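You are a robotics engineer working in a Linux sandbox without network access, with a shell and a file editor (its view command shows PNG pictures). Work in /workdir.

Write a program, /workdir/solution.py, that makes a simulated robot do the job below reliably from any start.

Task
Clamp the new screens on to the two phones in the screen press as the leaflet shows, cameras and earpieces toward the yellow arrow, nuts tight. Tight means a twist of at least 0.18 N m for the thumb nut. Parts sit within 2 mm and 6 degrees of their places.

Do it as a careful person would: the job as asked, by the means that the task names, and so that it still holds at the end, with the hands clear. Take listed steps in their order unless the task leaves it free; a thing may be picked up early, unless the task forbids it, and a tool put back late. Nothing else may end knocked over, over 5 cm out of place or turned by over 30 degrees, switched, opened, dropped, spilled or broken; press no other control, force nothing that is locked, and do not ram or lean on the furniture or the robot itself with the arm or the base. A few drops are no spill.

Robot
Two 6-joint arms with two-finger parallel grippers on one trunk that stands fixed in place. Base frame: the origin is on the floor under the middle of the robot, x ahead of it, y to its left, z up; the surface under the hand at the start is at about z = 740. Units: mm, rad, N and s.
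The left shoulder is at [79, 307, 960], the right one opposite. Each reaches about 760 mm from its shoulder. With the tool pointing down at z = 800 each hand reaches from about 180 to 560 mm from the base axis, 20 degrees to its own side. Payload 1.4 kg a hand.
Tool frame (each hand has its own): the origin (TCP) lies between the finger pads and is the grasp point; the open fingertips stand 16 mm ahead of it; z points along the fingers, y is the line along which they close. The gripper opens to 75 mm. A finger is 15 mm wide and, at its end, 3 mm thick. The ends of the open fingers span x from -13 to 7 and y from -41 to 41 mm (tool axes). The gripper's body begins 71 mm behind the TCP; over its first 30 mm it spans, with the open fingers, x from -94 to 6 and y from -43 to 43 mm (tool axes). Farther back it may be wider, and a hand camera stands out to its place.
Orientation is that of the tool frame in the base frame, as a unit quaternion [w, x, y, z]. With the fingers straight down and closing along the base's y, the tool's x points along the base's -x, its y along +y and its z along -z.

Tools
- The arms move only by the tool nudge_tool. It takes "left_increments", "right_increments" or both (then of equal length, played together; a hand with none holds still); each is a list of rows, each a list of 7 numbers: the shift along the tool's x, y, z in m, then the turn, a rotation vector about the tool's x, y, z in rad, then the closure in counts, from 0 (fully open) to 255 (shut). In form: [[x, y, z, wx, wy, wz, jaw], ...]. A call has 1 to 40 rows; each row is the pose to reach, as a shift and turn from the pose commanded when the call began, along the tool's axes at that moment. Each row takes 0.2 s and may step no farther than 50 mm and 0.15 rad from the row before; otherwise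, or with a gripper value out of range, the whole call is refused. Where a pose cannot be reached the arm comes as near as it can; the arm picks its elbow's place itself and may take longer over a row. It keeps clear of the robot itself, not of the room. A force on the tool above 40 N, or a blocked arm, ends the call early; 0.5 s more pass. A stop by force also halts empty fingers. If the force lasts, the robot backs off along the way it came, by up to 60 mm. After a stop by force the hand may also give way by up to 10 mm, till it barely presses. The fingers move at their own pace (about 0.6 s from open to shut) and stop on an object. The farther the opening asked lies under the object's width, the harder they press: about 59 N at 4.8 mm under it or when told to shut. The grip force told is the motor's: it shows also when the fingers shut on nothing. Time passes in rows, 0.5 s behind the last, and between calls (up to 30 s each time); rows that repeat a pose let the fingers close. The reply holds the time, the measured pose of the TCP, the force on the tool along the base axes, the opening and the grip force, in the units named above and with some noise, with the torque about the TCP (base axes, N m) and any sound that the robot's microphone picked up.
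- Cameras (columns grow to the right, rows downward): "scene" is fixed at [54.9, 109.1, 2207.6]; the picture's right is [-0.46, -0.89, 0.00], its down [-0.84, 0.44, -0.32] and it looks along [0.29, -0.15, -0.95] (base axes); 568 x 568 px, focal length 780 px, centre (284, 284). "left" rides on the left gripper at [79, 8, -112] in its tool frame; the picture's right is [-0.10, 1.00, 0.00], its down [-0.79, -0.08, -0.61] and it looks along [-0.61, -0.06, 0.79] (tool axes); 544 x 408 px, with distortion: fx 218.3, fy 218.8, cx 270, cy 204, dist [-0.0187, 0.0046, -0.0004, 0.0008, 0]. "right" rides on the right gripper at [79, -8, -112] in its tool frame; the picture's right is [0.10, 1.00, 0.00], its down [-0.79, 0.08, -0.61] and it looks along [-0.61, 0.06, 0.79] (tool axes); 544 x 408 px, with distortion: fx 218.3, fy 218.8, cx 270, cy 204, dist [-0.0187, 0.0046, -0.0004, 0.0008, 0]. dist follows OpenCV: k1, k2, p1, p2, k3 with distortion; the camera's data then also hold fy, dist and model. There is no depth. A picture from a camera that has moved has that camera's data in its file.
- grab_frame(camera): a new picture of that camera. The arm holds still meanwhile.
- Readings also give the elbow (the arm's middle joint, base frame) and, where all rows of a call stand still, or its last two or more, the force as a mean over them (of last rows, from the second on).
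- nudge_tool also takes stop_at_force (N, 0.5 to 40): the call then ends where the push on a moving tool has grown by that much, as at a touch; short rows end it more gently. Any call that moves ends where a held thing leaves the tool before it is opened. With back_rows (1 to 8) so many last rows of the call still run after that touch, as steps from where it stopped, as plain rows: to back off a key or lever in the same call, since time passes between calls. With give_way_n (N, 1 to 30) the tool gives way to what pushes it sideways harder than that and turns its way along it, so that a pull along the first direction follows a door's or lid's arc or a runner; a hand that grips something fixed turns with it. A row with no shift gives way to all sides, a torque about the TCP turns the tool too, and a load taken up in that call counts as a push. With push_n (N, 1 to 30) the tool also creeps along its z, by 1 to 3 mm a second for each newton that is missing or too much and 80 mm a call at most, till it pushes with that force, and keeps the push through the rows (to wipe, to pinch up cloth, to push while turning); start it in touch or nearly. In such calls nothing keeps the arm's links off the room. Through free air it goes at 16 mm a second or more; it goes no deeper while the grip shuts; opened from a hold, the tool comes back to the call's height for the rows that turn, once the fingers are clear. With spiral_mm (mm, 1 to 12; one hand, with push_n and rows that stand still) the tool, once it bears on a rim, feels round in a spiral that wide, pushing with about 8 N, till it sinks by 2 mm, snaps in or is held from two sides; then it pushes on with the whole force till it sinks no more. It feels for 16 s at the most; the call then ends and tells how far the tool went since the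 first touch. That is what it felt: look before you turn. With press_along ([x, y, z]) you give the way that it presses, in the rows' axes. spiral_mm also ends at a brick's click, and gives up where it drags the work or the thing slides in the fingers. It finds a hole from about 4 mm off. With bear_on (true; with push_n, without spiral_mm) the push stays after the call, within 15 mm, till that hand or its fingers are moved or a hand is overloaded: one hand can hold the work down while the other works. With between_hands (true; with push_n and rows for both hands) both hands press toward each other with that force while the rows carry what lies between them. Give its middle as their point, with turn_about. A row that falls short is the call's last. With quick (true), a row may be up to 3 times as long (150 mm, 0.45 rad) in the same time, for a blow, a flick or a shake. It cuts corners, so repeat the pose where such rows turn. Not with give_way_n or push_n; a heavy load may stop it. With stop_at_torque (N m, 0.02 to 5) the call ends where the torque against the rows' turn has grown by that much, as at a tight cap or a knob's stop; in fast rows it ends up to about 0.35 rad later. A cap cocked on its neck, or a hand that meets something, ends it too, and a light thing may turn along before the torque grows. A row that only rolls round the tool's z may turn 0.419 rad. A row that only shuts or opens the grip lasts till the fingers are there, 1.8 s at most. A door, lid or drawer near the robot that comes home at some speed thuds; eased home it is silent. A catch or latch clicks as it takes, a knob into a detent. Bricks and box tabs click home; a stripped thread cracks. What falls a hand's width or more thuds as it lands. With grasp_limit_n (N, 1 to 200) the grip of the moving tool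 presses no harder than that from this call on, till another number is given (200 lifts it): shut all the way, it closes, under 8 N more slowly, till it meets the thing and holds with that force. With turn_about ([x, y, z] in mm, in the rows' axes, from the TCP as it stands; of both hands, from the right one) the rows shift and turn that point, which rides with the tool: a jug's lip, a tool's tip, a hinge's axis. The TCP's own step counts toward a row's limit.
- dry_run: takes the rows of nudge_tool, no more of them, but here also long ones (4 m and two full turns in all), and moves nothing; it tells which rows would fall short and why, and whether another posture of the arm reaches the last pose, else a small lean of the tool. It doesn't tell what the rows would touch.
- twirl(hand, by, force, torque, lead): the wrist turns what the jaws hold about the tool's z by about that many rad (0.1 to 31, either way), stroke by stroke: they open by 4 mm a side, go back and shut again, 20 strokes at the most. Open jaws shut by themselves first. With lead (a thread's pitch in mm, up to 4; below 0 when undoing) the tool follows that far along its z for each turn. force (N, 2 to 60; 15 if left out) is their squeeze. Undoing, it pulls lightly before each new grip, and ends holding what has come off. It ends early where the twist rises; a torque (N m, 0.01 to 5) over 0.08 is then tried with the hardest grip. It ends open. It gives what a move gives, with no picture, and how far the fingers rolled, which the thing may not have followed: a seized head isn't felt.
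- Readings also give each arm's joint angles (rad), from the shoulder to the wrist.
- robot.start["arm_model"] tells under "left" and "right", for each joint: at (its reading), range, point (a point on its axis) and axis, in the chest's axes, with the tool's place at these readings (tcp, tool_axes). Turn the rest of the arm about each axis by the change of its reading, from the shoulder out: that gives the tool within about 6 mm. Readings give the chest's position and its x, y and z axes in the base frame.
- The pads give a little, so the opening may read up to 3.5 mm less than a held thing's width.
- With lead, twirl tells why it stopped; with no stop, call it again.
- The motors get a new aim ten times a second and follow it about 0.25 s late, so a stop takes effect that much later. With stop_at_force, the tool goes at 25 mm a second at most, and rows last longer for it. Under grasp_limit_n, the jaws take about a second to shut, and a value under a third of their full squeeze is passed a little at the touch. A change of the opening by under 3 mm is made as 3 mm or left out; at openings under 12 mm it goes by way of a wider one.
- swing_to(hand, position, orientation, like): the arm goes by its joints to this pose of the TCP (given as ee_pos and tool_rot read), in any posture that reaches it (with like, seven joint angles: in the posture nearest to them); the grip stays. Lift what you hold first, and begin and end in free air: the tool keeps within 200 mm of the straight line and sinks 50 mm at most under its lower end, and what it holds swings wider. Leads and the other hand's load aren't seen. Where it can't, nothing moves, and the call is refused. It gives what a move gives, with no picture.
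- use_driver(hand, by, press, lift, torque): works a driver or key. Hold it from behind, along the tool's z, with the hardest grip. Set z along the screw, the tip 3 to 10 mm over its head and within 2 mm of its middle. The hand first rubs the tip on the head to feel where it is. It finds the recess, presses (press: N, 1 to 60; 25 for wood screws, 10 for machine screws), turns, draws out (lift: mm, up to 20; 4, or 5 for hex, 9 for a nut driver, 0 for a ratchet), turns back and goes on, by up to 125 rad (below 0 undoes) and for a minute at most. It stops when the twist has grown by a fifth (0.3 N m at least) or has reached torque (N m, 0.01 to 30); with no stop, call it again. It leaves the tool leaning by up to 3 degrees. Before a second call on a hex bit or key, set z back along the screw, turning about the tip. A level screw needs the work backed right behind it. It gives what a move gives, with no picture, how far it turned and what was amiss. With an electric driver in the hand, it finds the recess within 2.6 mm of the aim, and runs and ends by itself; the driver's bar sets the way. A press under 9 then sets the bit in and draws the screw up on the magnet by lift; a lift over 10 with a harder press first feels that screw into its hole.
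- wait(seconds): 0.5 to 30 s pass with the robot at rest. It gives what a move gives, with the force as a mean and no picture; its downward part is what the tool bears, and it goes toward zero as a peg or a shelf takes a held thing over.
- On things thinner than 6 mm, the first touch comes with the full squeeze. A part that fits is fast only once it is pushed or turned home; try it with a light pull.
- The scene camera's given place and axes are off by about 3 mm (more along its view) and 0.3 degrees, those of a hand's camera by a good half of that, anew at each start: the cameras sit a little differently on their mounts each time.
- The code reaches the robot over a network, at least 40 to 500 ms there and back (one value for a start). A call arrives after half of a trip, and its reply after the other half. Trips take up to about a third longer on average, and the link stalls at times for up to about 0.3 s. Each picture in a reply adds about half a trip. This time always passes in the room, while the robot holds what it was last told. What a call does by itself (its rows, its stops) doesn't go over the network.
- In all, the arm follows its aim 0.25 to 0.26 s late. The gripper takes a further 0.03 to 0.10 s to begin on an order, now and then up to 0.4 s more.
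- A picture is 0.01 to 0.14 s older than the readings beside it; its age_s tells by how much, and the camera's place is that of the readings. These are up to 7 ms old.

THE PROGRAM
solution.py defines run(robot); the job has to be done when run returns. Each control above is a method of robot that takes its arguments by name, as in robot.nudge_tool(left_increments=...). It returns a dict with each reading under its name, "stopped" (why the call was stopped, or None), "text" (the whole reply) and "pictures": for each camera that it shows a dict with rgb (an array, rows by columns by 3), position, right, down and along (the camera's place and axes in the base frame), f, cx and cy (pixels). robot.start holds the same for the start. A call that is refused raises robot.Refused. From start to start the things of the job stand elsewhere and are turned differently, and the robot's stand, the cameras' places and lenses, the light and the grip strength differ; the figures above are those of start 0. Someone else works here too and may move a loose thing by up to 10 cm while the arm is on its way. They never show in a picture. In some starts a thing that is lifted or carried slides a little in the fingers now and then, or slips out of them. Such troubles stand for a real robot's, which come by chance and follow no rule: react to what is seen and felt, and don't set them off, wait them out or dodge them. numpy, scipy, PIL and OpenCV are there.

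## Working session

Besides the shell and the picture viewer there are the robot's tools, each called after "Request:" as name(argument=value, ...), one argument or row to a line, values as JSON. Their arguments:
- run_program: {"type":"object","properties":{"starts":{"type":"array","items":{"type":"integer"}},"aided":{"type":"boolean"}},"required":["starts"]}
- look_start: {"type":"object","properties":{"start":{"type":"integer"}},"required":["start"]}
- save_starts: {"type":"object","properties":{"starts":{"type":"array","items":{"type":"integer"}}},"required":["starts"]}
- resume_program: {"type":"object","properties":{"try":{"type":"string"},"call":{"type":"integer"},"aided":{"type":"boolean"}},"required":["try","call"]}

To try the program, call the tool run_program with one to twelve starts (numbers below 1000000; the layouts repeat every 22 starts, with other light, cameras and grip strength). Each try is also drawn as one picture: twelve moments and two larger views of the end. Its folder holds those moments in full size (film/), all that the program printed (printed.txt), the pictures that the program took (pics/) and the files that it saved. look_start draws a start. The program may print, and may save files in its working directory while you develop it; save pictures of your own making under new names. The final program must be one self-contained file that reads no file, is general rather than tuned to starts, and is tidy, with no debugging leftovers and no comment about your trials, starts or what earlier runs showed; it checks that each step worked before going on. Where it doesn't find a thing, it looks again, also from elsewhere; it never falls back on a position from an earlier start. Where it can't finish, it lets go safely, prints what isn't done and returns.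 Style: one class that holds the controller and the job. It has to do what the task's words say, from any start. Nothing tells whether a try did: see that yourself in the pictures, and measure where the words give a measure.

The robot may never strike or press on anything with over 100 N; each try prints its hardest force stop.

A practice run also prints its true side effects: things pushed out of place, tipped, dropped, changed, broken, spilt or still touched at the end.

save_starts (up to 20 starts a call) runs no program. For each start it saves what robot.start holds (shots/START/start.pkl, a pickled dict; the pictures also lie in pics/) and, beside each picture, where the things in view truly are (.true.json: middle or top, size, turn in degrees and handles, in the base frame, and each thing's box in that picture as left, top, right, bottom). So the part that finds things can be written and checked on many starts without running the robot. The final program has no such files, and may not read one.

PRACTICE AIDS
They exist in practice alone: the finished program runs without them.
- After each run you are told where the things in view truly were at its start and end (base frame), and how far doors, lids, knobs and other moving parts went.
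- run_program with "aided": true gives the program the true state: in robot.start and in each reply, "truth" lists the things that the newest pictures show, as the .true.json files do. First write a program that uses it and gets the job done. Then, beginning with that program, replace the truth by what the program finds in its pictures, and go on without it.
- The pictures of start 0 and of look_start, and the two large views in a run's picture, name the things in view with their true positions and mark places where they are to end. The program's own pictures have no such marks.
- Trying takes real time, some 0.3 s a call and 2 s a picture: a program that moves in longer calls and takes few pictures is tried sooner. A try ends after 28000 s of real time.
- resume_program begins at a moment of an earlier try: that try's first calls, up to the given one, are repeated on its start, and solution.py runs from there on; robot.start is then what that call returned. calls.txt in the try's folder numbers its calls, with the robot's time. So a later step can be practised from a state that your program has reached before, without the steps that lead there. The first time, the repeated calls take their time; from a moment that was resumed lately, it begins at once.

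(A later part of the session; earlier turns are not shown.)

```bash
cd /workdir && cat src/e_job.py
```

```text
    # Finding the parts.

    def seek(self, view, things):
        """Seeks the things in a view. The table, and so the room up to the wall on the right, reaches a little past each."""
        for thing in things:
            if not thing.found and (view.fits or thing is self.press):
                self.search(view, thing)
                if thing.found and thing.name == "black screen":
                    expected = 0 if thing.last is None else heading(thing.last)
                    if self.earpiece_ahead(view, thing) + 0.25 * np.cos(heading(thing.local) - expected) < 0:
                        self.turn_round(thing)
            if thing.found:
                margin = 280 if thing is self.press else 30
                self.wall = min(self.wall, apply(self.pose(thing), thing.pieces[0].points)[:, 1].min() - margin)

    def survey(self, things, near=None):
        """Looks over the table, from more and more places, till these things are on the map."""
        right, left = self.arms
        stations = [(arm, x, y, z, 0, lean * DEG)
                    for arm, y, z in ((right, -260, 1000), (left, 130, 1000), (right, -430, 970), (right, -100, 970),
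                                      (left, 300, 970), (left, 40, 950))
                    for x, lean in ((390, 5), (260, 0), (510, 22))]
        stations += [(arm, 250, y, 890, 0, -0.2) for arm, y in ((right, -480), (right, -120), (left, 120))]
        if near is not None:
            stations.sort(key=lambda station: norm(station[1:3] - near[:2] + (250 * station[5], 0)))
            arm = min(self.arms, key=lambda arm: norm(arm.shoulder - near) + 60 * arm.parked)
            stations[:0] = [(arm, max(near[0] + 25, 260), near[1], z, yaw, 0) for z, yaw in ((890, 0), (870, 0.7), (870, -0.7))]
        for arm, x, y, z, yaw, lean in stations:
            if all(thing.found for thing in things) and (near is not None or all(a.surveyed for a in self.arms)):
                break
            pose = self.within_reach(arm, hand_pose((x, max(y, self.wall + 100), z), yaw, lean))
            if self.leeway(arm, pose) < 0:
                continue
            self.use(arm)
            self.travel(arm, pose)
            view = self.take_view(arm)
            if arm.jaw == 0:
                self.fit_fingers(view)
            self.track(view)
            self.seek(view, things)
            arm.surveyed = True
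        return all(thing.found for thing in things)

    def turn_round(self, thing):
        """Swaps the ends of a thing's frame."""
        change = np.eye(len(self.cov))
        change[thing.states, thing.states] = adjoint(spin(np.pi))
        thing.local, self.cov = thing.local @ spin(np.pi), change @ self.cov @ change.T

    def earpiece_ahead(self, view, screen):
        """How much more clearly the earpiece slot shows at a screen's front end than at its back."""
        pose = self.relate(screen, view.arm.camera)[0]
        marks = []
        for end in (1, -1):
            slot, beside = (project(view.picture, apply(pose, lattice((51, y, 2.7), (54, y + 8, 2.7), 0.5) * (end, end, 1)))
                            for y in (-6, -21))
            if not sample(view.free, np.r_[slot, beside], cv2.INTER_NEAREST).all():
                return 0.0
            marks.append(np.log((sample(view.light, slot).mean() + 0.003) / (sample(view.light, beside).mean() + 0.003)))
        self.debug("earpiece", marks)
        return (marks[0] - marks[1]) * (1 if screen.name == "black screen" else -1)

    # Planning a grip.

    def jaw_gap(self, thing):
        return min(thing.size[1] + 14, 75)

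    def grip_pose(self, thing, yaw, lean, back=0.0):
        """The tool in a part's frame, with the fingers' lowest corner at the height that suits the part."""
        centre = np.clip(lean / (40 * DEG), -1, 1) * 4
        on_riser = thing.parent is self.table and abs(thing.local[2, 3] - RISER) < 1.5
        height = max(self.TIP_HEIGHT[thing.kind], -1 if on_riser else 0.3) + (7 - abs(centre)) * np.sin(abs(lean))
        return spin(yaw) @ hand_pose((-back, 0, height), 0, lean) @ frame((-centre, 0, -16))

    def clearance(self, tool, thing, opening):
        """The room that the open hand has at this pose, apart from the thing that it handles.
        A nut is so small that the camera's line of sight to it needs room as well."""
        fingers, body = apply(raised(tool, 6), self.finger_points(opening)), apply(tool, BODY_POINTS)
        if thing.kind == "nut":
            sights = [np.linspace(apply(tool, (0, 0, 14)) + (0, 0, 9), apply(raised(tool, up), CAMERA), 30) for up in (0, 45)]
            fingers = np.vstack([fingers, *sights])
        points, margins = np.r_[fingers, body], np.r_[np.zeros(len(fingers)), np.full(len(body), 6)]
        room = body[:, 2].min() - self.pose(self.table)[2, 3] - 3
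        for other in self.things:
            if other.found and other is not thing:
                local = apply(inv(self.pose(other)), points)
                near = (np.abs(local[:, :2]) < other.size[:2] / 2 + 27).all(1) & (local[:, 2] < POST_TOP + 12)
                for piece in other.pieces if near.any() else ():
                    low, high = (*piece.outline.min(0), piece.bottom), (*piece.outline.max(0), piece.top)
                    room = min(room, (box_distance(local[near], low, high) - margins[near]).min())
        return room

    def platform_room(self, arm, tool, opening, *more_points):
        """The room that the hand has as it comes down past the platform, both truly and by the readings."""
        def room(pose):
            return box_distance(np.maximum(apply(pose, points), (-np.inf, -np.inf, PLATFORM[0, 2])), *PLATFORM).min() - self.berth

        points = np.vstack([self.finger_points(opening), BODY_POINTS, *more_points])
        true = room(tool)
        return true if true > 25 else min(true, room(forward(arm.shoulder, self.aim(arm, tool))[0]))

    def overhang(self, tool, pose, thing):
        """How far the hand stands out behind a far part, where the leaflet may be leaning."""
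        edge = max(apply(pose, thing.pieces[0].points)[:, 0].max() + 12, self.pose(self.press)[0, 3] + 140)
        body = apply(tool, BODY_POINTS)
        return (body[:, 0] - edge - 0.5 * (body[:, 2] - self.pose(self.table)[2, 3])).max()

    def stance_cost(self, arm, thing, pose, grip, lift):
        """What speaks against gripping the part like this at this pose, and lifting it; infinite if it can't be."""
        tool = pose @ grip
        leeway = self.leeway(arm, tool)
        leeway = leeway if leeway < 0 else min(leeway, self.leeway(arm, raised(tool, lift)))
        if leeway < 0.02 or self.overhang(tool, pose, thing) > 0:
            return np.inf
        gap = self.jaw_gap(thing)
        room = min(self.clearance(tool, thing, gap), self.platform_room(arm, tool, gap, SIGHT_LINE))
        stretch = max(0.85 + STRAIGHT - self.posture(arm, tool)[2], 0)
        tried = sum(norm(pack(inv(stance) @ tool)[3:]) < 8 * DEG for stance in thing.stances)
        outside = max(self.wall - apply(tool, BODY_POINTS)[:, 1].min(), 0)
        cost = 80 * max(0.12 - leeway, 0) + 3 * max(5 - room, 0) + 35 * stretch + 4 * tried**2 + outside
        return cost if room > 1 else np.inf

    def plan(self, thing, start, goal, lift=15.0, rough=False):
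        """The best arm and grip that take a part from start to goal in one go, or None.
        For a nut that need only get there roughly, the hand may lean farther."""
        is_round, keyed = thing.kind == "nut", thing.kind in ("phone", "screen")
        yaws = np.arange(0, 360, 180 if not is_round else 4 if rough else 12) * DEG
        leans = [*range(-25, self.MOST_LEAN[thing.kind] + 1, 5), *(range(38, 57) if rough and is_round else ())]
        options = itertools.product(leans, (0,) if is_round else (0, 10, -10, 20, -20))
        best = SimpleNamespace(cost=np.inf)
        options = [(abs(lean - 4) + 2 * max(lean - 42, 0) + abs(back), lean * DEG, back) for lean, back in options]
        for base, lean, back in sorted(options):
            grips = [self.grip_pose(thing, yaw, lean, back) for yaw in yaws]
            for arm in self.arms if base < best.cost else ():
                costs = np.array([self.stance_cost(arm, thing, start, grip, 15) for grip in grips], float)[:, None]
                if np.isfinite(costs).any():
                    costs = base + costs + [self.stance_cost(arm, thing, goal, grip, lift) for grip in grips]
                    costs[~np.eye(len(yaws), dtype=bool) & keyed] = np.inf
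                    i, j = np.unravel_index(costs.argmin(), costs.shape)
                    if costs[i, j] < best.cost:
                        best = SimpleNamespace(cost=costs[i, j], arm=arm, grip=grips[i], lean=lean,
                                               turn=spin(yaws[j] - yaws[i]))
        return best if best.cost < np.inf else None

    def fits_at(self, thing, pose):
        """Whether a thing at this pose would lie clear of the others."""
        half = thing.size * (0.5, 0.5, 0)
        points = apply(pose, lattice(-half, half, 8))
        return all(box_distance(apply(inv(self.pose(other)), points)[:, :2], -other.size[:2] / 2, other.size[:2] / 2).min() > 8
                   for other in self.things if other.found and other is not thing)

    def plan_relay(self, thing, goal, lift, limit):
        """The plan that takes a part to a vacated place from which its goal costs less than limit, and that place."""
        start, table = self.pose(thing), self.pose(self.table)
        for yaws in ((0,),) if thing.kind == "nut" else ((0, 180), (25, -25, 155, 205), (60, -60, 120, -120), (90, -90)):
            best = (np.inf, None, None)
            for spot, yaw in itertools.product(self.spots, yaws):
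                pose = table @ spot @ spin(yaw * DEG)
                on_riser = spot[2, 3] > RISER / 2
                if (on_riser and (not thing.rest or yaw % 180)) or not self.fits_at(thing, pose):
                    continue
                second = self.plan(thing, pose, goal, lift)
                first = second and second.cost < limit and self.plan(thing, start, pose, rough=True)
                if first:
                    cost = first.cost + 2 * second.cost + 60 * (thing.kind == "screen" and not on_riser)
                    best = min(best, (cost, first, spot @ spin(yaw * DEG) @ first.turn), key=lambda entry: entry[0])
            if best[1]:
                return best[1:]
        return None

    def plan_drag(self, thing):
        """The arm, tool pose and shift that draw a thing to where it can be gripped."""
        start = self.pose(thing)
        for angle, length in itertools.product(np.array([0, 30, -30, 180, 90, -90]) * DEG, (50, 70, 30)):
            shift = frame((length * np.cos(angle), length * np.sin(angle), 0))
            short = blend(start, shift @ start, 0.8)
            if not self.fits_at(thing, shift @ start) or not self.plan(thing, short, short, rough=True):
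                continue
            best = SimpleNamespace(merit=-np.inf)
            for along, lean, yaw, arm in itertools.product((0, 0.2, -0.2), range(-25, 31, 5), (90, -90), self.arms):
                top = apply(start, thing.size * (along, 0, 1))
                tool = hand_pose(top, heading(start) + yaw * DEG, lean * DEG) @ frame((-7 * np.sign(lean), 0, -16))
                way = [raised(tool, 30), *[blend(tool, shift @ tool, share) for share in np.linspace(0, 1, 7)]]
                if min(self.leeway(arm, pose) for pose in way) > 0.05:
                    room = min(self.platform_room(arm, tool, 75), *[self.clearance(pose, thing, 75) - 2 for pose in way])
                    merit = min(room, 8) - 20 * abs(along) - abs(lean) / 10
                    if room > 1 and merit > best.merit:
                        best = SimpleNamespace(merit=merit, arm=arm, grip=inv(start) @ tool, shift=shift)
            if best.merit > -np.inf:
                return best
        raise LookupError(f"neither hand can get at the {thing.name}")

    # Handling a part.

    def lose(self, thing):
        thing.found, thing.known, thing.last = False, False, self.relate(thing, self.table)[0]

    def sight(self, arm, thing):
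        """Looks at a thing that is about to be gripped, and takes it off the map if it has gone."""
        view = self.look(arm, *[self.press] * (thing.parent is self.press), thing)
        if thing.number not in view.fits:
            self.lose(thing)
            raise RuntimeError(f"the {thing.name} is not where it was")
        return view

    def pick(self, thing, plan):
        def goal():
            return self.pose(thing) @ plan.grip

        arm = plan.arm
        self.use(arm)
        narrow = int(255 * (1 - self.jaw_gap(thing) / 75))
        arm.jaw = 0 if self.platform_room(arm, goal(), 75) > 3 else narrow
        thing.stances.append(goal())
        self.travel(arm, raised(goal(), 45))
        view = self.sight(arm, thing)
        if thing.kind == "screen" and self.earpiece_ahead(view, thing) < -0.25:
            self.turn_round(thing)
            raise RuntimeError("the earpiece is at the other end")
        arm.jaw = narrow
        self.servo(arm, arm.tool, goal, spread(2 if thing.kind == "nut" else 4, 1.5, 0.8, 0.8, 2.5, 2),
                   lambda: self.sight(arm, thing))
        self.set_jaws(arm, 0, grasp_limit_n=self.SQUEEZE[thing.kind])
        if not self.grips(arm, thing):
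            raise RuntimeError(f"the fingers missed the {thing.name}")
        self.hold(arm, thing)
        self.look(arm, thing)

    def hold(self, arm, thing):
        """Hangs a thing on the tool in the map; the fingers have centred it between them."""
        thing.home = self.relate(thing, self.table)[0]
        if abs(thing.home[2, 3] - thing.rest) < 1 and thing.home[2, 2] > np.cos(DEG):
            self.spots.append(thing.home)
        self.attach(thing, arm.tool)
        arm.held = thing
        if thing.kind != "nut":
            across = thing.local[1, :2]
            thing.local = thing.local @ spin(-np.arctan(across[0] / across[1]))
        thing.local[1, 3] = 0
        self.loosen(thing, spread(0.7, 0.7, 0.2, 0.4, 0.3, 0.5))

    def let_go(self, arm, parent, place):
        """Opens the fingers just over a pose on the table or the press, and draws the hand up."""
        thing, arm.held = arm.held, None
        self.attach(thing, parent)
        self.settle(thing, place, spread(99, 99, 1.2, 0.7, 0.7, 999))
        self.set_jaws(arm, self.jaw_gap(thing))
        self.glide(arm, self.within_reach(arm, raised(self.pose(arm.tool), 45)))

    def set_down(self, arm, place):
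        """Lays the held thing at a pose on the table."""
        def goal():
            return self.pose(self.table) @ raised(place, 1)

        thing = arm.held
        self.travel(arm, raised(goal(), 14) @ inv(thing.local))
        self.look(arm, thing)
        self.servo(arm, thing, goal, spread(3, 3, 2, 3, 3, 30 if thing.kind == "nut" else 3), lambda: self.look(arm, thing))
        self.let_go(arm, self.table, place)

    def settle(self, thing, place, sigmas):
        """Tells the map that a thing has come to rest at this pose on its parent; a nut may be turned any way."""
        information = np.diag(sigmas**-2)
        if thing.kind == "nut":
            place = place @ spin(heading(inv(place) @ thing.local))
        self.loosen(thing, spread(0.7, 0.7, 2.5, 2, 2, 0.7))
        self.fuse(thing, thing.parent, information, information @ pack(inv(thing.local) @ place))

    def drag(self, thing, plan):
        """Presses the fingertips on a thing and draws it over the table."""
        def goal():
            return raised(self.pose(thing) @ plan.grip, 2)

        arm = plan.arm
        self.use(arm)
        arm.jaw = 0
        self.travel(arm, raised(plan.shift @ goal(), 40))
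        self.sight(arm, thing)
        self.glide(arm, raised(goal(), 15))
        self.servo(arm, arm.tool, goal, spread(3, 5, 2, 1, 4, 4), lambda: self.look(arm, thing))
        shares = np.r_[np.zeros(5), eased(norm(plan.shift[:3, 3]) / 4)]
        path = [self.aim(arm, raised(blend(goal(), plan.shift @ goal(), share), -2)) for share in shares]
        down = np.outer(np.minimum(np.arange(len(path)) * 1.3, 5), (0, 0, -1))
        self.drive(arm, path, down + np.outer(shares, plan.shift[:3, 3] / norm(plan.shift[:3, 3])))
        self.drive(arm, [arm.joints])
        self.glide(arm, self.within_reach(arm, raised(self.pose(arm.tool), 45)))
        self.lose(thing)
        thing.last = plan.shift @ thing.last

    def misfit(self, thing, seat):
        """How far a part is shifted and turned from a pose in the press."""
        return pack(inv(seat) @ self.relate(thing, self.press)[0])

    def watch(self, arm):
        """Looks at the press and at the part in the hand."""
        view = self.look(arm, self.press, arm.held)
        if arm.held.number not in view.fits:
            raise RuntimeError(f"the {arm.held.name} has shifted in the fingers")
        return view

    def centre(self, arm, place, tolerance, straight=0.0):
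        """Brings the held part to a pose in the press, which may lie straight mm deep in a pocket."""
        def observe():
            self.watch(arm)
            if straight and self.misfit(arm.held, place)[2] > 0.6 * straight:
                raise RuntimeError(f"the {arm.held.name} has caught on the mould")

        self.servo(arm, arm.held, lambda: self.pose(self.press) @ place, tolerance, observe, straight)

    def carrying(self, arm, place):
        """The tool's pose at which the held part has a pose in the press."""
        return self.pose(self.press) @ place @ inv(arm.held.local)

    def engage(self, arm, mouth, tolerance):
        """Lines the held part up over its posts and lowers it a little; if it sits on their tips, tries round about."""
        thing = arm.held
        for x, y in ((0, 0), (0, 0), (1.5, 0), (-1.5, 0), (0, 1.3), (0, -1.3), (2.8, 0), (-2.8, 0)):
            place = frame((x, y, 0)) @ mouth
            self.centre(arm, raised(place, 4), tolerance)
            self.glide(arm, self.carrying(arm, raised(place, -4)), 1.3)
            self.watch(arm)
            self.debug("sunk", thing, mouth)
            miss = self.misfit(thing, place)
            if miss[2] + abs(miss[4]) * thing.size[0] / 2 < -0.8 and np.abs(miss[:2]).max() < 2.2:
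                return
        raise RuntimeError(f"the {thing.name} does not go in")

    def lower(self, arm, seat):
        """Slides the held part down the posts, and works it to and fro where it catches."""
        thing, stuck = arm.held, False
        for number in range(14):
            before = self.misfit(thing, seat)[2]
            depth = min(before + stuck, 5 if stuck else 13 if before > 34 else 40)
            heights = np.linspace(before + 1.5 * stuck, before - depth, 19 if stuck else 13)
            path = [self.aim(arm, self.carrying(arm, raised(seat, height))) for height in heights]
            sway = np.sin(np.arange(len(path)) * np.pi / 3) * (4.5 if stuck else 1.2 * (depth < 14))
            way = apply(spin((1 + number // 2 * 0.5) * np.pi / 2), self.pose(self.press)[:3, 0])
            self.drive(arm, path, np.outer(sway, way) - (0, 0, 1))
            self.watch(arm)
            self.debug("lowered", thing, seat)
            after = self.misfit(thing, seat)[2]
            if after < 1.5:
                return
            stuck = before - after < max(depth - 3, 1.5)
        raise RuntimeError(f"the {thing.name} is stuck")

    def slide_on(self, arm, seat):
        """Puts the held mould or bar over its posts."""
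        mouth = raised(seat, POST_TOP - seat[2, 3])
        self.travel(arm, self.carrying(arm, raised(mouth, 14)))
        self.watch(arm)
        self.engage(arm, mouth, spread(0.8, 0.7, 3, 1.5, 1, 0.35))
        self.lower(arm, seat)
        self.drive(arm, [arm.joints])

    def set_on(self, arm, seat):
        """Puts the held nut over its post, and lowers it on to the thread."""
        mouth = raised(seat, POST_TOP - seat[2, 3])
        self.travel(arm, self.carrying(arm, raised(mouth, 14)))
        self.watch(arm)
        self.engage(arm, mouth, spread(0.7, 0.7, 3, 2, 2, 30))
        self.glide(arm, self.carrying(arm, seat), 1.3, (0, 0, -1))
        self.watch(arm)
        self.debug("lowered", arm.held, seat)
        self.drive(arm, [arm.joints])

    def lay_in(self, arm, seat):
        """Brings the held part in between the posts, and centres it just over its seat in the mould."""
        thing = arm.held
        mouth = raised(seat, BRACKET_TOP - seat[2, 3])
        gate = frame((0, np.sign(seat[1, 3]) * 85, -8)) @ mouth
        if self.relate(thing, self.press)[0][1, 3] / gate[1, 3] > 0.9:
            self.travel(arm, self.carrying(arm, gate))
        self.travel(arm, self.carrying(arm, raised(mouth, 12)))
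        self.watch(arm)
        self.centre(arm, raised(mouth, 4), spread(1.3, 1.3, 3, 2, 1.5, 1))
        gap, straight = {"screen": (3.2, 0), "phone": (1.8, 11)}.get(thing.kind, (1.8, 0))
        self.centre(arm, raised(seat, gap), spread(0.6, 0.6, 1.8, 1.5, 1.2, 0.6), straight)
        self.debug("lowered", thing, seat)

    def insert(self, arm, thing, seat):
        """Takes the held part to its seat, lets it go and looks where it has come to lie."""
        method = {"mould": self.slide_on, "bar": self.slide_on, "nut": self.set_on}.get(thing.kind, self.lay_in)
        for tries_left in (2, 1, 0):
            try:
                method(arm, seat)
                break
            except RuntimeError as error:
                self.debug("HITCH", error)
                if not tries_left or not self.grips(arm, thing):
                    raise
        self.let_go(arm, self.press, seat)
        self.sight(arm, thing)
        self.debug("seated", thing, seat)
```

```bash
cd /workdir && cat src/f_nut.py exp/dev.py exp/x5.py
```

```text
    # Running the nuts down.

    def nut_grip(self, nut, yaw, lean):
        """The tool's pose around a nut on its post."""
        return self.pose(self.press) @ frame(nut.local[:3, 3] + (0, 0, 1)) @ self.grip_pose(nut, yaw, lean)

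    def plan_strokes(self, nut):
        """The arm and lean that turn a nut farthest in one stroke, and the yaws at which that begins and ends."""
        best = SimpleNamespace(merit=-np.inf)
        for arm, lean in itertools.product(self.arms, np.arange(0, 46, 5) * DEG):
            away = self.pose(nut)[:3, 3] - arm.shoulder
            yaws = np.arctan2(away[1], away[0]) - heading(self.pose(self.press)) + np.arange(105, -106, -5) * DEG
            costs = [self.stance_cost(arm, nut, self.pose(nut), inv(self.pose(nut)) @ self.nut_grip(nut, yaw, lean), 10)
                     for yaw in yaws]
            for usable, run in itertools.groupby(zip(costs, yaws), lambda pair: pair[0] < 7):
                run = [yaw for _, yaw in run]
                merit = run[0] - run[-1] - 2.5 * lean
                if usable and len(run) > 8 and merit > best.merit:
                    best = SimpleNamespace(merit=merit, arm=arm, lean=lean, first=run[0], last=run[-1])
        if best.merit == -np.inf:
            raise RuntimeError("neither arm can turn the nut")
        return best

    def swivel(self, nut, plan, yaw, pitch=0.13, **options):
        """Turns the hand about a nut's post to this yaw, and gives the angle by which it went clockwise."""
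        def present():
            across = self.relate(plan.arm.tool, self.press)[0][:2, 1]
            middle = (plan.first + plan.last) / 2
            return middle + np.angle(complex(across[1], -across[0]) * np.exp(-1j * middle))

        before = present()
        yaws = np.linspace(before, yaw, int(abs(yaw - before) / pitch) + 2)[1:]
        self.drive(plan.arm, [self.aim(plan.arm, self.nut_grip(nut, each, plan.lean)) for each in yaws], **options)
        return before - present()

    def nip_up(self, nut, plan, yaw):
        """Goes on from this yaw in small steps, and tells whether the nut comes to hold the full twist at rest."""
        twists = [0.0]
        for yaw in np.arange(yaw - 0.06, plan.last, -0.06):
            self.swivel(nut, plan, yaw, 0.04)
            twists.append(self.reply[f"{plan.arm.name}_moment"][2])
            self.debug("twist", twists[-1], self.opening(plan.arm), self.reply[f"{plan.arm.name}_grasp_force"])
            if twists[-1] > self.NUT_TORQUE and sum(twists[-2:]) > 1.7 * self.NUT_TORQUE:
                return True
        return False

    def run_down(self, nut, gap=None):
        """Turns a nut stroke by stroke till it is this far over its bar or, with no gap given, till it is tight."""
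        def start():
            return self.nut_grip(nut, plan.first, plan.lean)

        def observe():
            if not self.sees_press(self.look(arm, self.press, nut)):
                raise RuntimeError("the press is not where it was")

        plan = self.plan_strokes(nut)
        arm, tolerance = plan.arm, spread(3, 4, 2.5, 3, 3, 6)
        self.use(arm)
        arm.jaw = 85
        self.travel(arm, raised(start(), 25))
        for _ in range(int(75 / (plan.first - plan.last))):
            observe()
            self.debug("nut", nut.local[:3, 3] - (0, 0, BAR_TOP), "off", pack(inv(start()) @ self.pose(arm.tool))[:3])
            if np.abs(pack(inv(start()) @ self.pose(arm.tool)) / tolerance).max() > 1:
                self.servo(arm, arm.tool, start, tolerance, observe)
            to_go = (nut.local[2, 3] - BAR_TOP - (-9 if gap is None else gap)) * 2 * np.pi / PITCH
            if to_go < 1:
                return
            self.set_jaws(arm, 0, grasp_limit_n=self.NUT_SQUEEZE)
            if not self.grips(arm, nut):
                raise RuntimeError("the fingers missed the nut")
            turned = self.swivel(nut, plan, max(plan.last, plan.first - to_go), stop_at_torque=0.2)
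            nut.local[2, 3] = max(nut.local[2, 3] - turned * PITCH / (2 * np.pi), BAR_TOP)
            self.loosen(nut, spread(0.02, 0.02, 0.12, 0.1, 0.1, 0))
            self.debug("stroke", round(turned, 2), self.reply[f"{arm.name}_moment"][2], self.reply["stopped"])
            nut.tight = self.reply["stopped"] and nut.local[2, 3] < BAR_TOP + 1.5 and self.nip_up(nut, plan, plan.first - turned)
            self.set_jaws(arm, 50)
            if nut.tight:
                return
            self.swivel(nut, plan, plan.first)
        raise RuntimeError("the nut does not come tight")

    # The job.

    def sees_press(self, view):
        return any(number == self.press.number or self.nodes[number].parent is self.press for number in view.fits)

    def is_seated(self, thing, seat):
        """Whether a part sits in its place; if so, the map is told that it rests there."""
        if not thing.found:
            return False
        yaw = heading(self.relate(thing, self.press)[0])
        seat = seat @ spin({"nut": yaw, "phone": 0, "screen": 0}.get(thing.kind, np.pi * round(yaw / np.pi)))
        miss = self.misfit(thing, seat)
        on_posts = thing.kind in ("mould", "bar", "nut")
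        highest = miss[2] + np.abs(miss[[4, 3]]) @ thing.size[:2] / 2
        if norm(miss[:2]) > (3 if on_posts else 2) or abs(miss[5]) > 5 * DEG or abs(miss[2]) > 2.2 or highest > 3.5:
            return False
        self.attach(thing, self.press)
        play = 0.3 if on_posts else 99
        self.settle(thing, seat, spread(play, play, 0.2, 0.15, 0.15, play))
        return True

    def free_hands(self):
        """After a mishap: lays back what a hand still holds, and brings the open hands up."""
        for arm in self.arms:
            thing = arm.held
            if thing is not None and self.grips(arm, thing):
                self.set_down(arm, thing.home)
            elif thing is not None:
                self.lose(thing)
                arm.held = None
            elif arm.jaw == 255:
                self.set_jaws(arm, self.opening(arm) + 14)
            if not arm.parked:
                self.rise(arm)

    def persist(self, step, tries):
        """Repeats a step till it tells that it has worked."""
        mishap = None
        for _ in range(tries):
            try:
                if mishap:
                    self.free_hands()
                mishap = None
                if step() is not False:
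                    return
            except (RuntimeError, self.robot.Refused) as error:
                mishap = error
                print(f"Trying again: {error}.")
                self.debug("TROUBLE", error)
        raise RuntimeError(mishap or "a part does not stay in its place")

    @staticmethod
    def lift_over(thing, seat):
        return POST_TOP + 8 - seat[2, 3] if thing.kind in ("mould", "bar", "nut") else 20

    def advance(self, thing, seat):
        """Takes a part to its seat, or else to a better place on the way; tells whether it sits there."""
        if not thing.found and not self.survey([thing], near=apply(self.pose(self.table), thing.last[:3, 3])):
            raise LookupError(f"the {thing.name} is nowhere to be seen")
        if self.is_seated(thing, seat):
            return True
        start, goal, lift = self.pose(thing), self.pose(self.press) @ seat, self.lift_over(thing, seat)
        plan = self.plan(thing, start, goal, lift)
        cost = plan.cost if plan else np.inf
        relay = cost > 50 and self.plan(thing, start, start, rough=True) and self.plan_relay(thing, goal, lift, cost - 12)
        if relay:
            self.pick(thing, relay[0])
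            self.set_down(relay[0].arm, relay[1])
        elif plan:
            self.pick(thing, plan)
            self.insert(plan.arm, thing, seat @ plan.turn)
        else:
            self.drag(thing, self.plan_drag(thing))
        return self.is_seated(thing, seat)

    def install(self, things, seats):
        """Seats a set of parts, the easiest first; parts that are alike go wherever they go best."""
        costs = np.zeros((len(things), len(seats)))
        for (i, thing), (j, seat) in itertools.product(enumerate(things), enumerate(seats)):
            plan = self.plan(thing, self.pose(thing), self.pose(self.press) @ seat, self.lift_over(thing, seat))
            way = norm(self.misfit(thing, seat)[:2])
            costs[i, j] = np.inf if thing.name != things[j].name else (plan.cost if plan else 150) + way / 20
        for i, j in sorted(zip(*linear_sum_assignment(costs)), key=lambda pair: costs[pair]):
            self.persist(partial(self.advance, things[i], seats[j]), 12)
            things[i].done = True

    def assemble(self):
        self.persist(partial(self.survey, self.things), 2)
        height = PLATE_TOP
        for pair in (self.moulds, self.phones, self.screens, self.pads, self.bars):
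            self.install(pair, [frame((0, y, height)) for y in (BAY_Y, -BAY_Y)])
            height += pair[0].size[2]
        self.install(self.nuts, [frame((x, y, THREAD_TOP)) for x in (POST_X, -POST_X) for y in (BAY_Y, -BAY_Y)])
        self.clamp()

    def clamp(self):
        """A bar would tip under a single nut, so one waits just over it while the other is tightened."""
        for side in (1, -1):
            near, far = sorted((nut for nut in self.nuts if nut.local[1, 3] * side > 0), key=lambda nut: nut.local[0, 3])
            for nut, gap in ((near, 0.6), (far, None), (near, None)):
                self.persist(partial(self.run_down, nut, gap), 4)

    def run(self):
        try:
            self.assemble()
            print("Both screens are clamped on, and all four nuts are tight.")
        except (RuntimeError, LookupError) as error:
            print(f"Giving up: {error}.")
            print("Not in place:", ", ".join(thing.name for thing in self.things[1:] if not thing.done) or "nothing")
            print("Nuts that are not tight:", sum(not nut.tight for nut in self.nuts))
        for step in (self.free_hands, *[partial(self.park, arm) for arm in self.arms]):
            try:
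                step()
            except (RuntimeError, self.robot.Refused) as error:
                print(f"While clearing the hands: {error}.")

import pickle, time, traceback
np.set_printoptions(precision=1, suppress=True, linewidth=200)
def nice(x): return np.r_[x[:3], x[3:] / DEG]
T0, LIMIT = time.time(), 4500
class Recorder:
    def __init__(s, robot): s._r = robot; s.log = []; s.start = robot.start; s.Refused = robot.Refused
    def __getattr__(s, n):
        def f(**k):
            if time.time() - T0 > LIMIT: raise TimeoutError('dev limit')
            try: r = getattr(s._r, n)(**k)
            except s.Refused as e:
                s.log.append((n, k, str(e))); raise
            c = {a: b for a, b in r.items() if a not in ('pictures',)}
            c['pictures'] = {a: {**b, 'rgb': cv2.imencode('.png', np.asarray(b['rgb']))[1]} for a, b in r.get('pictures', {}).items()}
            s.log.append((n, k, c)); return r
        return f
class Dev(ScreenPressJob):
    lines = []
    def say(s, *a): s.lines.append(f'[{len(s.robot.log)}] ' + ' '.join(str(x) for x in a))
    def debug(s, what, *a):
        if what == 'candidate': t, p, f = a; s.say('  cand', t.name, p[:3, 3], f and f'{f.share:.2f} {f.quality:.2f} {f.strain:.0f}')
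        elif len(a) == 2 and hasattr(a[0], 'kind'): s.say(what.upper(), a[0].name, nice(pack(inv(a[1]) @ s.relate(a[0], s.press)[0])), 'F', [np.array(s.reply[h + '_wrist_force']) for h in ('right', 'left')])
        else: s.say(what, *a)
    def trace_servo(s, node, e, tol): s.say('   servo', getattr(node, 'name', 'tool'), nice(e), f'{np.abs(e / tol).max():.1f}')
    def track(s, view, first=()):
        super().track(view, first); s.view = view
        s.say('      see', ' '.join(f"{''.join(w[:3] for w in s.nodes[n].name.split())}:{f.quality:.2f}/{f.strain:.0f}{'M' * int(f.moved)}" for n, f in view.fits.items()), '' if view.arm.held is None else nice(pack(inv(view.arm.held.local))))
    def drive(s, arm, path, *a, **k):
        q = arm.joints
        try: super().drive(arm, path, *a, **k)
        finally: s.say('      drive', arm.name[0], len(path), 'want', np.round((path[-1] - q) * 1e3).astype(int), 'miss', np.round((arm.joints - path[-1]) * 1e3).astype(int), 'sag', np.round(arm.sag * 1e3).astype(int))
    def set_jaws(s, arm, o, **k):
        super().set_jaws(arm, o, **k); s.say('   jaws', o, s.opening(arm), s.reply[arm.name + '_grasp_force'])
    def pick(s, t, p):
        if hasattr(s.robot, '_r') and isinstance(s.robot, Recorder): checkpoint(s)
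        s.say('PICK', t.name, p.arm.name, f'lean {p.lean / DEG:.0f} cost {p.cost:.0f}', p.grip[:3, 3], 'at', s.pose(t)[:3, 3]); super().pick(t, p)
    def run_down(s, n, gap=None):
        if isinstance(s.robot, Recorder): checkpoint(s)
        s.say('TURN', n.local[:2, 3].round(), gap); super().run_down(n, gap)
    def drag(s, t, p): s.say('DRAG', t.name, s.pose(t)[:3, 3], p.shift[:2, 3]); super().drag(t, p)
    def set_down(s, a, p): s.say('DOWN', p[:3, 3].round()); super().set_down(a, p)
    def send(s, arm, *a, **k):
        try: super().send(arm, *a, **k)
        finally:
            for l in s.reply.get('text', '').splitlines():
                if 'sound' in l or 'hear' in l or 'microphone' in l: s.say('SOUND', l)
def restore(cls, rec):
    import base64, zlib
    job = cls.__new__(cls); vars(job).update(pickle.loads(zlib.decompress(base64.b64decode(STATE[1])))); job.robot = rec; BASE[0] = STATE[0]; return job
STATE = None
def devrun(robot, script):
    rec = Recorder(robot); job = restore(Dev, rec) if STATE else Dev(rec); t0 = time.time()
    try: script(job)
    except Exception: job.say(traceback.format_exc()); print(traceback.format_exc().splitlines()[-1])
    open('dev.txt', 'w').write('\n'.join(job.lines) + '\n')
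    pickle.dump((robot.start, rec.log), open('log.pkl', 'wb')); print('calls', len(rec.log), 'real', round(time.time() - t0), 'cpu', round(time.process_time()))
def checkpoint(job):
    d = {k: v for k, v in vars(job).items() if k not in ('robot', 'view')}; d['reply'] = {k: v for k, v in job.reply.items() if k != 'pictures'}
    pickle.dump(d, open(f'ck{len(job.robot.log) + BASE[0]}.pkl', 'wb'))
BASE = [0]
def script(job): job.run()
def run(robot): devrun(robot, script)
```

```bash
cd /workdir && cat src/c_see.py
```

```text
    # Seeing.

    def take_view(self, arm):
        picture = self.robot.grab_frame(camera=arm.name)["pictures"][arm.name]
        camera = self.camera_pose(picture)
        if len(arm.mounts) < 30:
            arm.mounts.append(inv(self.read_pose(arm)) @ camera)
        self.note_joints(arm, inverse(arm.shoulder, camera @ inv(np.mean(arm.mounts, 0))))
        rgb = np.asarray(picture["rgb"], np.float32)
        if arm.gains is None:
            red, blue = rgb[..., 0] / (rgb[..., 1] + 1), rgb[..., 2] / (rgb[..., 1] + 1)
            wood = rgb[(red > 1.17) & (red < 1.75) & (blue > 0.4) & (blue < 0.8) & (rgb[..., 1] > 45)]
            arm.gains = WOOD / np.median(wood, 0) if len(wood) > 2000 else None
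        if arm.gains is not None:
            rgb = rgb * arm.gains.astype(np.float32)
        smooth = cv2.GaussianBlur(rgb, (0, 0), 0.6)
        logs = np.log(smooth + 6)
        tints = np.dstack([logs[..., 0] - logs[..., 1], logs[..., 2] - logs[..., 1], np.log(smooth.mean(2) + 2) / 4])
        return SimpleNamespace(arm=arm, picture=picture, light=(rgb / 255) ** 2.2, tints=tints,
                               free=self.free_pixels(arm, picture), fits={})

    def free_pixels(self, arm, picture):
        """Marks the pixels that neither the gripper nor the platform covers."""
        tool = inv(arm.camera.local)
        free = np.zeros(picture["rgb"].shape[:2], np.uint8)
        free[1:-1, 1:-1] = 1
        for side in (1, -1):
            finger = (FINGER + (0, self.opening(arm) / 2, 0)) * (1, side, 1)
            fill(free, hull(project(picture, apply(tool, finger))), 0)
        a, b = project(picture, apply(tool, RACK))
        a, b = 3 * a - 2 * b, 3 * b - 2 * a
        fill(free, np.array([a, b, b + (0, 999), a + (0, 999)]), 0)
        platform = apply(inv(self.pose(arm.camera)), PLATFORM_POINTS)
        platform = platform[platform[:, 2] > 15]
        if len(platform) > 2:
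            fill(free, hull(project(picture, platform)), 0)
        return cv2.erode(free, np.ones((7, 7), np.uint8))

    def draw_labels(self, view):
        """Paints the known pieces from the lowest up; gives their numbers as a picture, and the pieces."""
        camera = inv(self.pose(view.arm.camera))
        poses = [(thing, self.pose(thing)) for thing in self.things if thing.found]
        order = sorted(((thing, piece, pose) for thing, pose in poses for piece in thing.pieces),
                       key=lambda entry: entry[2][2, 3] + entry[1].top)
        labels = np.zeros(view.free.shape, np.uint8)
        for number, (_, piece, pose) in enumerate(order, 1):
            top = np.r_[piece.points, np.c_[piece.outline, np.full(len(piece.outline), piece.top)]]
            points = apply(camera @ pose, np.r_[top, top - (0, 0, piece.top - piece.bottom)])
            points = points[points[:, 2] > 15]
            if len(points) > 2:
                fill(labels, hull(project(view.picture, points)), number)
        return labels, order

    @staticmethod
    def trace(view, pose, points, along):
        """Pixels of edge points, and the outward direction at each."""
        pixels = project(view.picture, apply(pose, points))
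        tangent = project(view.picture, apply(pose, points + 0.05 * along)) - pixels
        return pixels, tangent[:, ::-1] * (-1, 1) / (norm(tangent, axis=1, keepdims=True) + 1e-12)

    def visible_edges(self, view, thing, drawing):
        """The edge points of a thing that should show, and their share of its outline."""
        labels, order = drawing
        pose = self.relate(thing, view.arm.camera)[0]
        colours = np.array([""] + [piece.colour or "" for _, piece, _ in order])
        foreign = np.array([False] + [owner is not thing for owner, _, _ in order])
        bevelled, afloat = thing.kind in ("press", "screen"), thing is view.arm.held or thing.kind == "nut"
        rows, shown = [], []
        for number, (owner, piece, _) in enumerate(order, 1):
            if owner is not thing or piece.colour is None:
                continue
            under = piece.points - (0, 0, piece.top - piece.bottom)
            pixels, out = self.trace(view, pose, piece.points, piece.along)
            lower = project(view.picture, apply(pose, under))
            wall = ((lower - pixels) * out).sum(1)
            for points, at, is_top in ((piece.points, pixels, True), (under, lower, False)):
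                inner, outer = (sample(labels, at + step * out, cv2.INTER_NEAREST) for step in (-1.5, 2))
                free = (sample(view.free, at, cv2.INTER_NEAREST) > 0) & (apply(pose, points)[:, 2] > 25)
                blends = (colours[outer] == piece.colour) & (outer != number) & (not piece.hole)
                crease = (wall > 2.2) & is_top
                seen = free & (inner <= number) & (outer <= number) & (crease | ~blends)
                if is_top:
                    shown += list(free & ~(foreign[inner] & (inner > number)))
                    noise = np.where(crease, 2.5 if bevelled else 1.2, 1 + 2 * np.maximum(wall - 0.2, 0))
                else:
                    seen &= (wall > 2.2) & (piece is thing.pieces[0] and afloat and not bevelled)
                    noise = np.full(len(wall), 1.5)
                noise, beyond = noise * piece.noise, np.where(crease, 1, 0 if piece.hole else -1)
                trust = np.where(crease | (not is_top), 0.3, 1) / noise
                bounds = np.tile(limits(piece.colour), (len(wall), 1, 1))
                rows.append([values[seen] for values in (points, piece.along, noise, trust, beyond, bounds)])
        names = ("points", "along", "noise", "trust", "beyond", "bounds")
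        edges = SimpleNamespace(**{name: np.concatenate(values) for name, values in zip(names, zip(*rows))})
        rays = inv(pose)[:3, 3] - edges.points
        gloss = 0.3 if thing.kind in ("screen", "bar", "nut") and thing.known else 0.1
        edges.sheen = gloss + (0.8 - gloss) * (1 - np.abs(rays[:, 2:]) / norm(rays, axis=1, keepdims=True)) ** 2
        return edges, np.mean(shown)

    @staticmethod
    def edge_score(edges, light_in, light_out, like_in, like_out):
        """How well pairs of pixels on either side of a line suit each edge point; colours pale at low angles."""
        beyond = edges.beyond[:, None]
        outside = np.where(beyond > 0, 0.3 + 0.7 * like_out, np.where(beyond < 0, 1 - 0.55 * like_out, 0.8))
        return contrast(light_in, light_out) * (edges.sheen + (1 - edges.sheen) * like_in) * outside

    def best_shift(self, view, edges, pose, reach):
        """Slides the whole outline over the picture; gives the edge points where it suits best."""
        pixels, out = self.trace(view, pose, edges.points, edges.along)
        steps = np.arange(-(reach // 2), reach // 2 + 1) * 2.0
        shifts = np.stack(np.meshgrid(steps, steps), -1).reshape(-1, 2)
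        few = slice(None, None, 1 + len(pixels) // 90)
        some = select(edges, few)
        sides = [(pixels + step * out)[few, None] + shifts for step in (-1.7, 1.7)]
        score = self.edge_score(some, *[sample(view.light, at) for at in sides],
                                *[belongs(sample(view.tints, at), some.bounds[:, None]) for at in sides])
        score = np.where(sample(view.free, sides[0], cv2.INTER_NEAREST) > 0, score, 0.2)
        best = shifts[np.argmax(score.mean(0) * (1 - 0.1 * (norm(shifts, axis=1) / reach) ** 2))]
        return pixels + best, out, np.ones(len(pixels), bool)

    def match_edges(self, view, edges, pose, reach):
        """Seeks each edge point's edge along its normal, to a fraction of a pixel."""
        pixels, out = self.trace(view, pose, edges.points, edges.along)
        steps = np.arange(-reach - 2, reach + 2.1, 0.5)
        line = pixels[:, None] + steps[:, None] * out[:, None]
        lines = [line + out[:, None, ::-1] * (aside, -aside) for aside in (-1.2, 0, 1.2)]
        light = sum(sample(view.light, line, cv2.INTER_CUBIC) for line in lines) / 3
        like = belongs(sum(sample(view.tints, line) for line in lines) / 3, edges.bounds[:, None])
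        slope = norm(light[:, 4:] + light[:, 3:-1] - light[:, 1:-3] - light[:, :-4], axis=2)
        before, here, after = slope[:, 1:-3], slope[:, 2:-2], slope[:, 3:-1]
        score = self.edge_score(edges, light[:, 1:-7], light[:, 7:-1], like[:, 1:-7], like[:, 7:-1])
        score *= (here >= before) & (here >= after) & (here >= slope[:, :-4]) & (here >= slope[:, 4:])
        at = np.arange(len(pixels)), np.argmax(score * np.exp(-0.7 * (steps[4:-4] / reach) ** 2), 1)
        bend = np.minimum(before[at] - 2 * here[at] + after[at], -1e-9)
        offset = steps[4:-4][at[1]] + np.clip(0.25 * (before[at] - after[at]) / bend, -0.3, 0.3)
        found = pixels + offset[:, None] * out
        return found, out, (score[at] > 0.15) & (sample(view.free, found, cv2.INTER_NEAREST) > 0)

    def fit(self, view, edges, start, prior):
        """Fits a pose to the edges. A seventh unknown lets all edges seem a little swollen."""
        def misses(pose, found, out):
            points = apply(pose, edges.points)
            ray = points[:, :2] / points[:, 2:]
            push = np.c_[out, -(out * ray).sum(1)] * view.picture["f"] / points[:, 2:] @ pose[:3, :3]
            return (((found - project(view.picture, points)) * out).sum(1),
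                    np.c_[push, np.cross(edges.points, push), np.ones(len(push))])

        slopes = misses(start, *self.trace(view, start, edges.points, edges.along))[1][:, :6]
        doubt = np.sqrt(np.median(((slopes @ prior) * slopes).sum(1)))
        stiffness = np.diag(np.full(7, 1 / 0.15**2))
        stiffness[:6, :6] = inv(prior)
        state = np.zeros(7)
        for reach in (None, 7, 4, 2.5, 1.5, 1.5) if doubt > 1.3 else (3, 2, 1.5, 1.5):
            pose = start @ unpack(state[:6])
            found, out, good = (self.match_edges(view, edges, pose, reach) if reach
                                else self.best_shift(view, edges, pose, np.clip(2.5 * doubt, 6, 30)))
            scale = (reach or 12) / 4 * edges.noise
            for _ in range(3):
                miss, slopes = misses(start @ unpack(state[:6]), found, out)
                miss -= state[6]
                weights = good / (scale**2 + miss**2) / (1 + len(miss) / 100)
                information = slopes.T @ (slopes * weights[:, None])
                pull = slopes.T @ (weights * miss) + information @ state
                state = solve(information + stiffness, pull)
        good &= np.abs(miss) < edges.noise * np.clip(start[2, 3] / 300, 0.75, 1)
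        swell = information[:6, 6] / (information[6, 6] + stiffness[6, 6])
        return SimpleNamespace(information=information[:6, :6] - np.outer(swell, information[6, :6]),
                               pull=pull[:6] - swell * pull[6], step=state[:6],
                               quality=np.average(good, weights=edges.trust))

    def measure(self, view, thing, drawing, slack):
        """Fits a thing where the map has it, and with more slack if that suits the picture better."""
        edges, share = self.visible_edges(view, thing, drawing)
        if len(edges.points) < 15 or share < 0.15:
            return None
        start, jacobian = self.relate(thing, view.arm.camera)
        tight = jacobian @ self.cov @ jacobian.T
        loose = tight + np.diag(np.square(slack))
        fit = self.fit(view, edges, start, tight + np.diag(np.square(slack / 6)))
        if fit.quality < 0.9 and slack.any():
            other = self.fit(view, edges, start, loose)
            fit = other if other.quality > fit.quality + 0.08 else fit
        gains = [fit.pull @ cov @ solve(np.eye(6) + fit.information @ cov, fit.pull) for cov in (loose, tight)]
        fit.share, fit.moved, fit.strain = share, gains[0] - gains[1] > 20, fit.step @ solve(loose, fit.step)
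        return fit

    def regain(self, view, thing, slack):
        """Tries a thing farther along its length and, in the fingers, tipped; leaves it where it fits best."""
        local, trials = thing.local, []
        pitches = (0, -7, 7, -14, 14) if thing is view.arm.held else (0,)
        for shift, pitch in itertools.product((0, -6, 6, -12, 12, -18, 18), pitches):
            thing.local = local @ frame((shift, 0, 0), (0, pitch * DEG, 0))
            fit = self.measure(view, thing, self.draw_labels(view), slack)
            if fit is not None and fit.quality > 0.7 and fit.strain < 20 and fit.share > 0.4:
                fit.moved = True
                trials.append((fit, thing.local))
        fit, thing.local = max(trials, key=lambda trial: trial[0].quality, default=(None, local))
        return fit

    def track(self, view, first=()):
        """Refits the known things that are in view. If one seems to have moved, the arm's readings are doubted first."""
        cov, poses, errors = self.cov.copy(), [node.local for node in self.nodes], [arm.errors for arm in self.arms]
        self.refit(view, first)
        if any(fit.moved and self.nodes[number] is not view.arm.held for number, fit in view.fits.items()):
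            self.cov, view.fits = cov, {}
            for node, local in zip(self.nodes, poses):
                node.local = local
            for arm, error in zip(self.arms, errors):
                arm.errors = error
            self.loosen(view.arm.tool, 3 * self.ARM_ERROR)
            self.refit(view, first)

    def refit(self, view, first):
        """Fits the given things and the nearest others, and takes the fits into the map."""
        arm, drawing = view.arm, self.draw_labels(view)
        eye = self.pose(arm.tool)[:3, 3]
        others = sorted((thing for thing in self.things if thing.found and thing not in first),
                        key=lambda thing: norm(self.pose(thing)[:3, 3] - eye) - thing.size[:2].sum())
        for thing in [*first, *others]:
            if len(view.fits) >= len(first) + 5:
                break
            slack = spread(3, 0.6, 2, 2, 5, 1.5) if thing is arm.held else spread(4, 4, 0.3, 0.2, 0.2, 3)
            fit = self.measure(view, thing, drawing, slack)
            least = 0.45 if thing.name == "black screen" and thing.parent is not self.table else 0.55
            if fit is not None and fit.quality < 0.62 and thing in first and thing is not self.press and not thing.done:
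                fit = self.regain(view, thing, slack) or fit
            if fit is None or fit.quality < least or fit.strain > 45 or (fit.moved and fit.share < 0.4):
                continue
            view.fits[thing.number] = fit
            if fit.moved and thing.done and thing not in first:
                continue
            self.loosen(thing, slack if fit.moved and not thing.done else slack / 40)
            self.fuse(thing, arm.camera, fit.information, fit.pull)
            if fit.moved or norm(fit.step[:3]) > 1:
                drawing = self.draw_labels(view)

    def fit_fingers(self, view):
        """Measures where the camera sits on the hand from the outline of the open fingers."""
        arm, points, along = view.arm, [], []
        for side, (a, b, count) in itertools.product((1, -1), FINGER_LINES):
            a, b = (FINGER[[a, b]] + (0, self.opening(arm) / 2, 0)) * (1, side, 1)
            points += [a + (b - a) * share for share in np.linspace(0.1, 0.9, count)]
            along += [side * (a - b) / norm(a - b)] * count
        ones = np.ones(len(points))
        edges = SimpleNamespace(points=np.array(points), along=np.array(along), noise=1.5 * ones, trust=ones,
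                                beyond=-ones, sheen=0.1 * ones[:, None], bounds=limits("black") * ones[:, None, None])
        whole = SimpleNamespace(**{**vars(view), "free": np.ones_like(view.free)})
        start, jacobian = self.relate(arm.tool, arm.camera)
        fit = self.fit(whole, edges, start, jacobian @ self.cov @ jacobian.T + np.diag([1, 1, 1, 0, 0, 0]))
        if fit.quality > 0.6:
            self.fuse(arm.tool, arm.camera, fit.information, fit.pull)
            view.free = self.free_pixels(arm, view.picture)
        return fit

    def candidates(self, view, thing, rest):
        """Poses on the table at which the thing's colours, seen from above, suit the picture."""
        cell, half = 3.0, int(norm(thing.size[:2]) / 6) + 5
        ground = np.stack(np.meshgrid(np.arange(100, 820, cell), np.arange(-720, 600, cell), rest + thing.size[2]), -1)
        ground = ground[:, :, 0]
        points = apply(self.relate(self.table, view.arm.camera)[0], ground)
        pixels = project(view.picture, points)
        seen = (sample(view.free, pixels, cv2.INTER_NEAREST) > 0) & (points[..., 2] > 25)
        seen &= norm(points, axis=2) < 560
        if not seen.any():
            return []
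        window = np.ix_(seen.any(1), seen.any(0))
        ground, seen, tints = ground[window], seen[window], sample(view.tints, pixels[window])
        colours = sorted({piece.colour for piece in thing.pieces} - {None, "slate", "cream"})
        maps = [np.where(seen, belongs(tints, limits(colour)), 0.3).astype(np.float32) for colour in colours]
        yaws = np.arange(0, {"nut": 1, "press": 360, "phone": 360}.get(thing.kind, 180), 6) * DEG
        scores = np.zeros((len(yaws), *seen.shape), np.float32)
        for score, yaw in zip(scores, yaws):
            plan = np.zeros((2 * half + 1,) * 2, np.uint8)
            for piece in thing.pieces:
                if piece.colour in colours:
                    fill(plan, piece.outline @ spin(yaw)[:2, :2].T / cell + half, colours.index(piece.colour) + 1)
            areas = [(plan == number + 1).astype(np.float32) for number in range(len(colours))]
            rings = [cv2.dilate(area, np.ones((5, 5))) - area for area in areas]
            suits = [cv2.filter2D(like, -1, area / max(area.sum(), 1) - ring / max(ring.sum(), 1))
                     for area, ring, like in zip(areas, rings, maps)]
            weights = np.sqrt([area.sum() for area in areas])
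            score += np.minimum(np.average(suits, 0, weights), suits[weights.argmax()] + 0.05)
        best, poses = scores.max(0) * (np.abs(ground[..., :2]) > PLATFORM[1, :2] + 12).any(2), []
        while len(poses) < 6 and best.max() > 0.35:
            at = np.unravel_index(best.argmax(), best.shape)
            poses.append(frame((*ground[at][:2], rest), (0, 0, yaws[scores[:, at[0], at[1]].argmax()])))
            best[norm(ground - ground[at], axis=2) < 0.8 * thing.size[1]] = 0
        return poses + [pose @ spin(np.pi) for pose in poses if thing.name == "white screen"]

    def owner(self, view, drawing, point):
        """The known thing that the picture shows at this point over the table, if any."""
        labels, order = drawing
        pixel = project(view.picture, apply(self.relate(self.table, view.arm.camera)[0], [point]))
        number = sample(labels, pixel, cv2.INTER_NEAREST)[0]
        return order[number - 1][0] if number else None

    def guesses(self, view, thing):
        """Sets of poses at which to try a thing, each with its spread, the likeliest first.
        One that was lost may have stayed, been moved, or fallen on top of others and aslant."""
        def free(pose, stacked):
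            owner = self.owner(view, drawing, apply(pose, thing.size * (0, 0, 1)))
            return owner is None or (stacked and owner.kind != thing.kind)

        drawing, lost, tilt = self.draw_labels(view), thing.last is not None, 2 if thing.kind == "nut" else 7
        if lost and free(thing.last, True):
            yield [thing.last], spread(2, 2, 1, 1, 1, 2)
        for rests in ((0, RISER), (24, 36, 48)) if lost else ((thing.rest,),):
            poses = [pose for rest in rests for pose in self.candidates(view, thing, rest) if free(pose, lost)]
            poses = [pose for pose in poses if pose[2, 3] <= RISER or not self.fits_at(thing, self.pose(self.table) @ pose)]
            yield poses, spread(6, 6, 5, tilt, tilt, 4) if lost else spread(6, 6, 0.3, 0.2, 0.2, 4)

    def search(self, view, thing):
        """Seeks a thing anywhere in a view, and puts it on the map if its outline fits."""
        def suppose(pose):
            thing.parent, thing.local, thing.found = self.table, pose, True
            self.loosen(thing, sigmas, keep=0)

        for poses, sigmas in self.guesses(view, thing):
            trials = []
            for pose in poses:
                suppose(pose)
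                fit = self.measure(view, thing, self.draw_labels(view), np.zeros(6))
                least = {"bar": 0.85, "nut": 0.76}.get(thing.kind, 0.66)
                if fit and fit.share > 0.5 and fit.quality > (least if fit.share > 0.72 else 0.9) and fit.strain < 30:
                    trials.append((fit, pose))
                self.debug("candidate", thing, pose, fit)
            thing.found = False
            if trials:
                fit, pose = max(trials, key=lambda trial: trial[0].quality - trial[0].strain / 200)
                suppose(pose)
                self.loosen(thing, spread(150, 150, 0, 0, 0, 40))
                self.fuse(thing, view.arm.camera, fit.information, fit.pull)
                view.fits[thing.number], thing.known = fit, True
                return

    def debug(self, *a):
        pass
```

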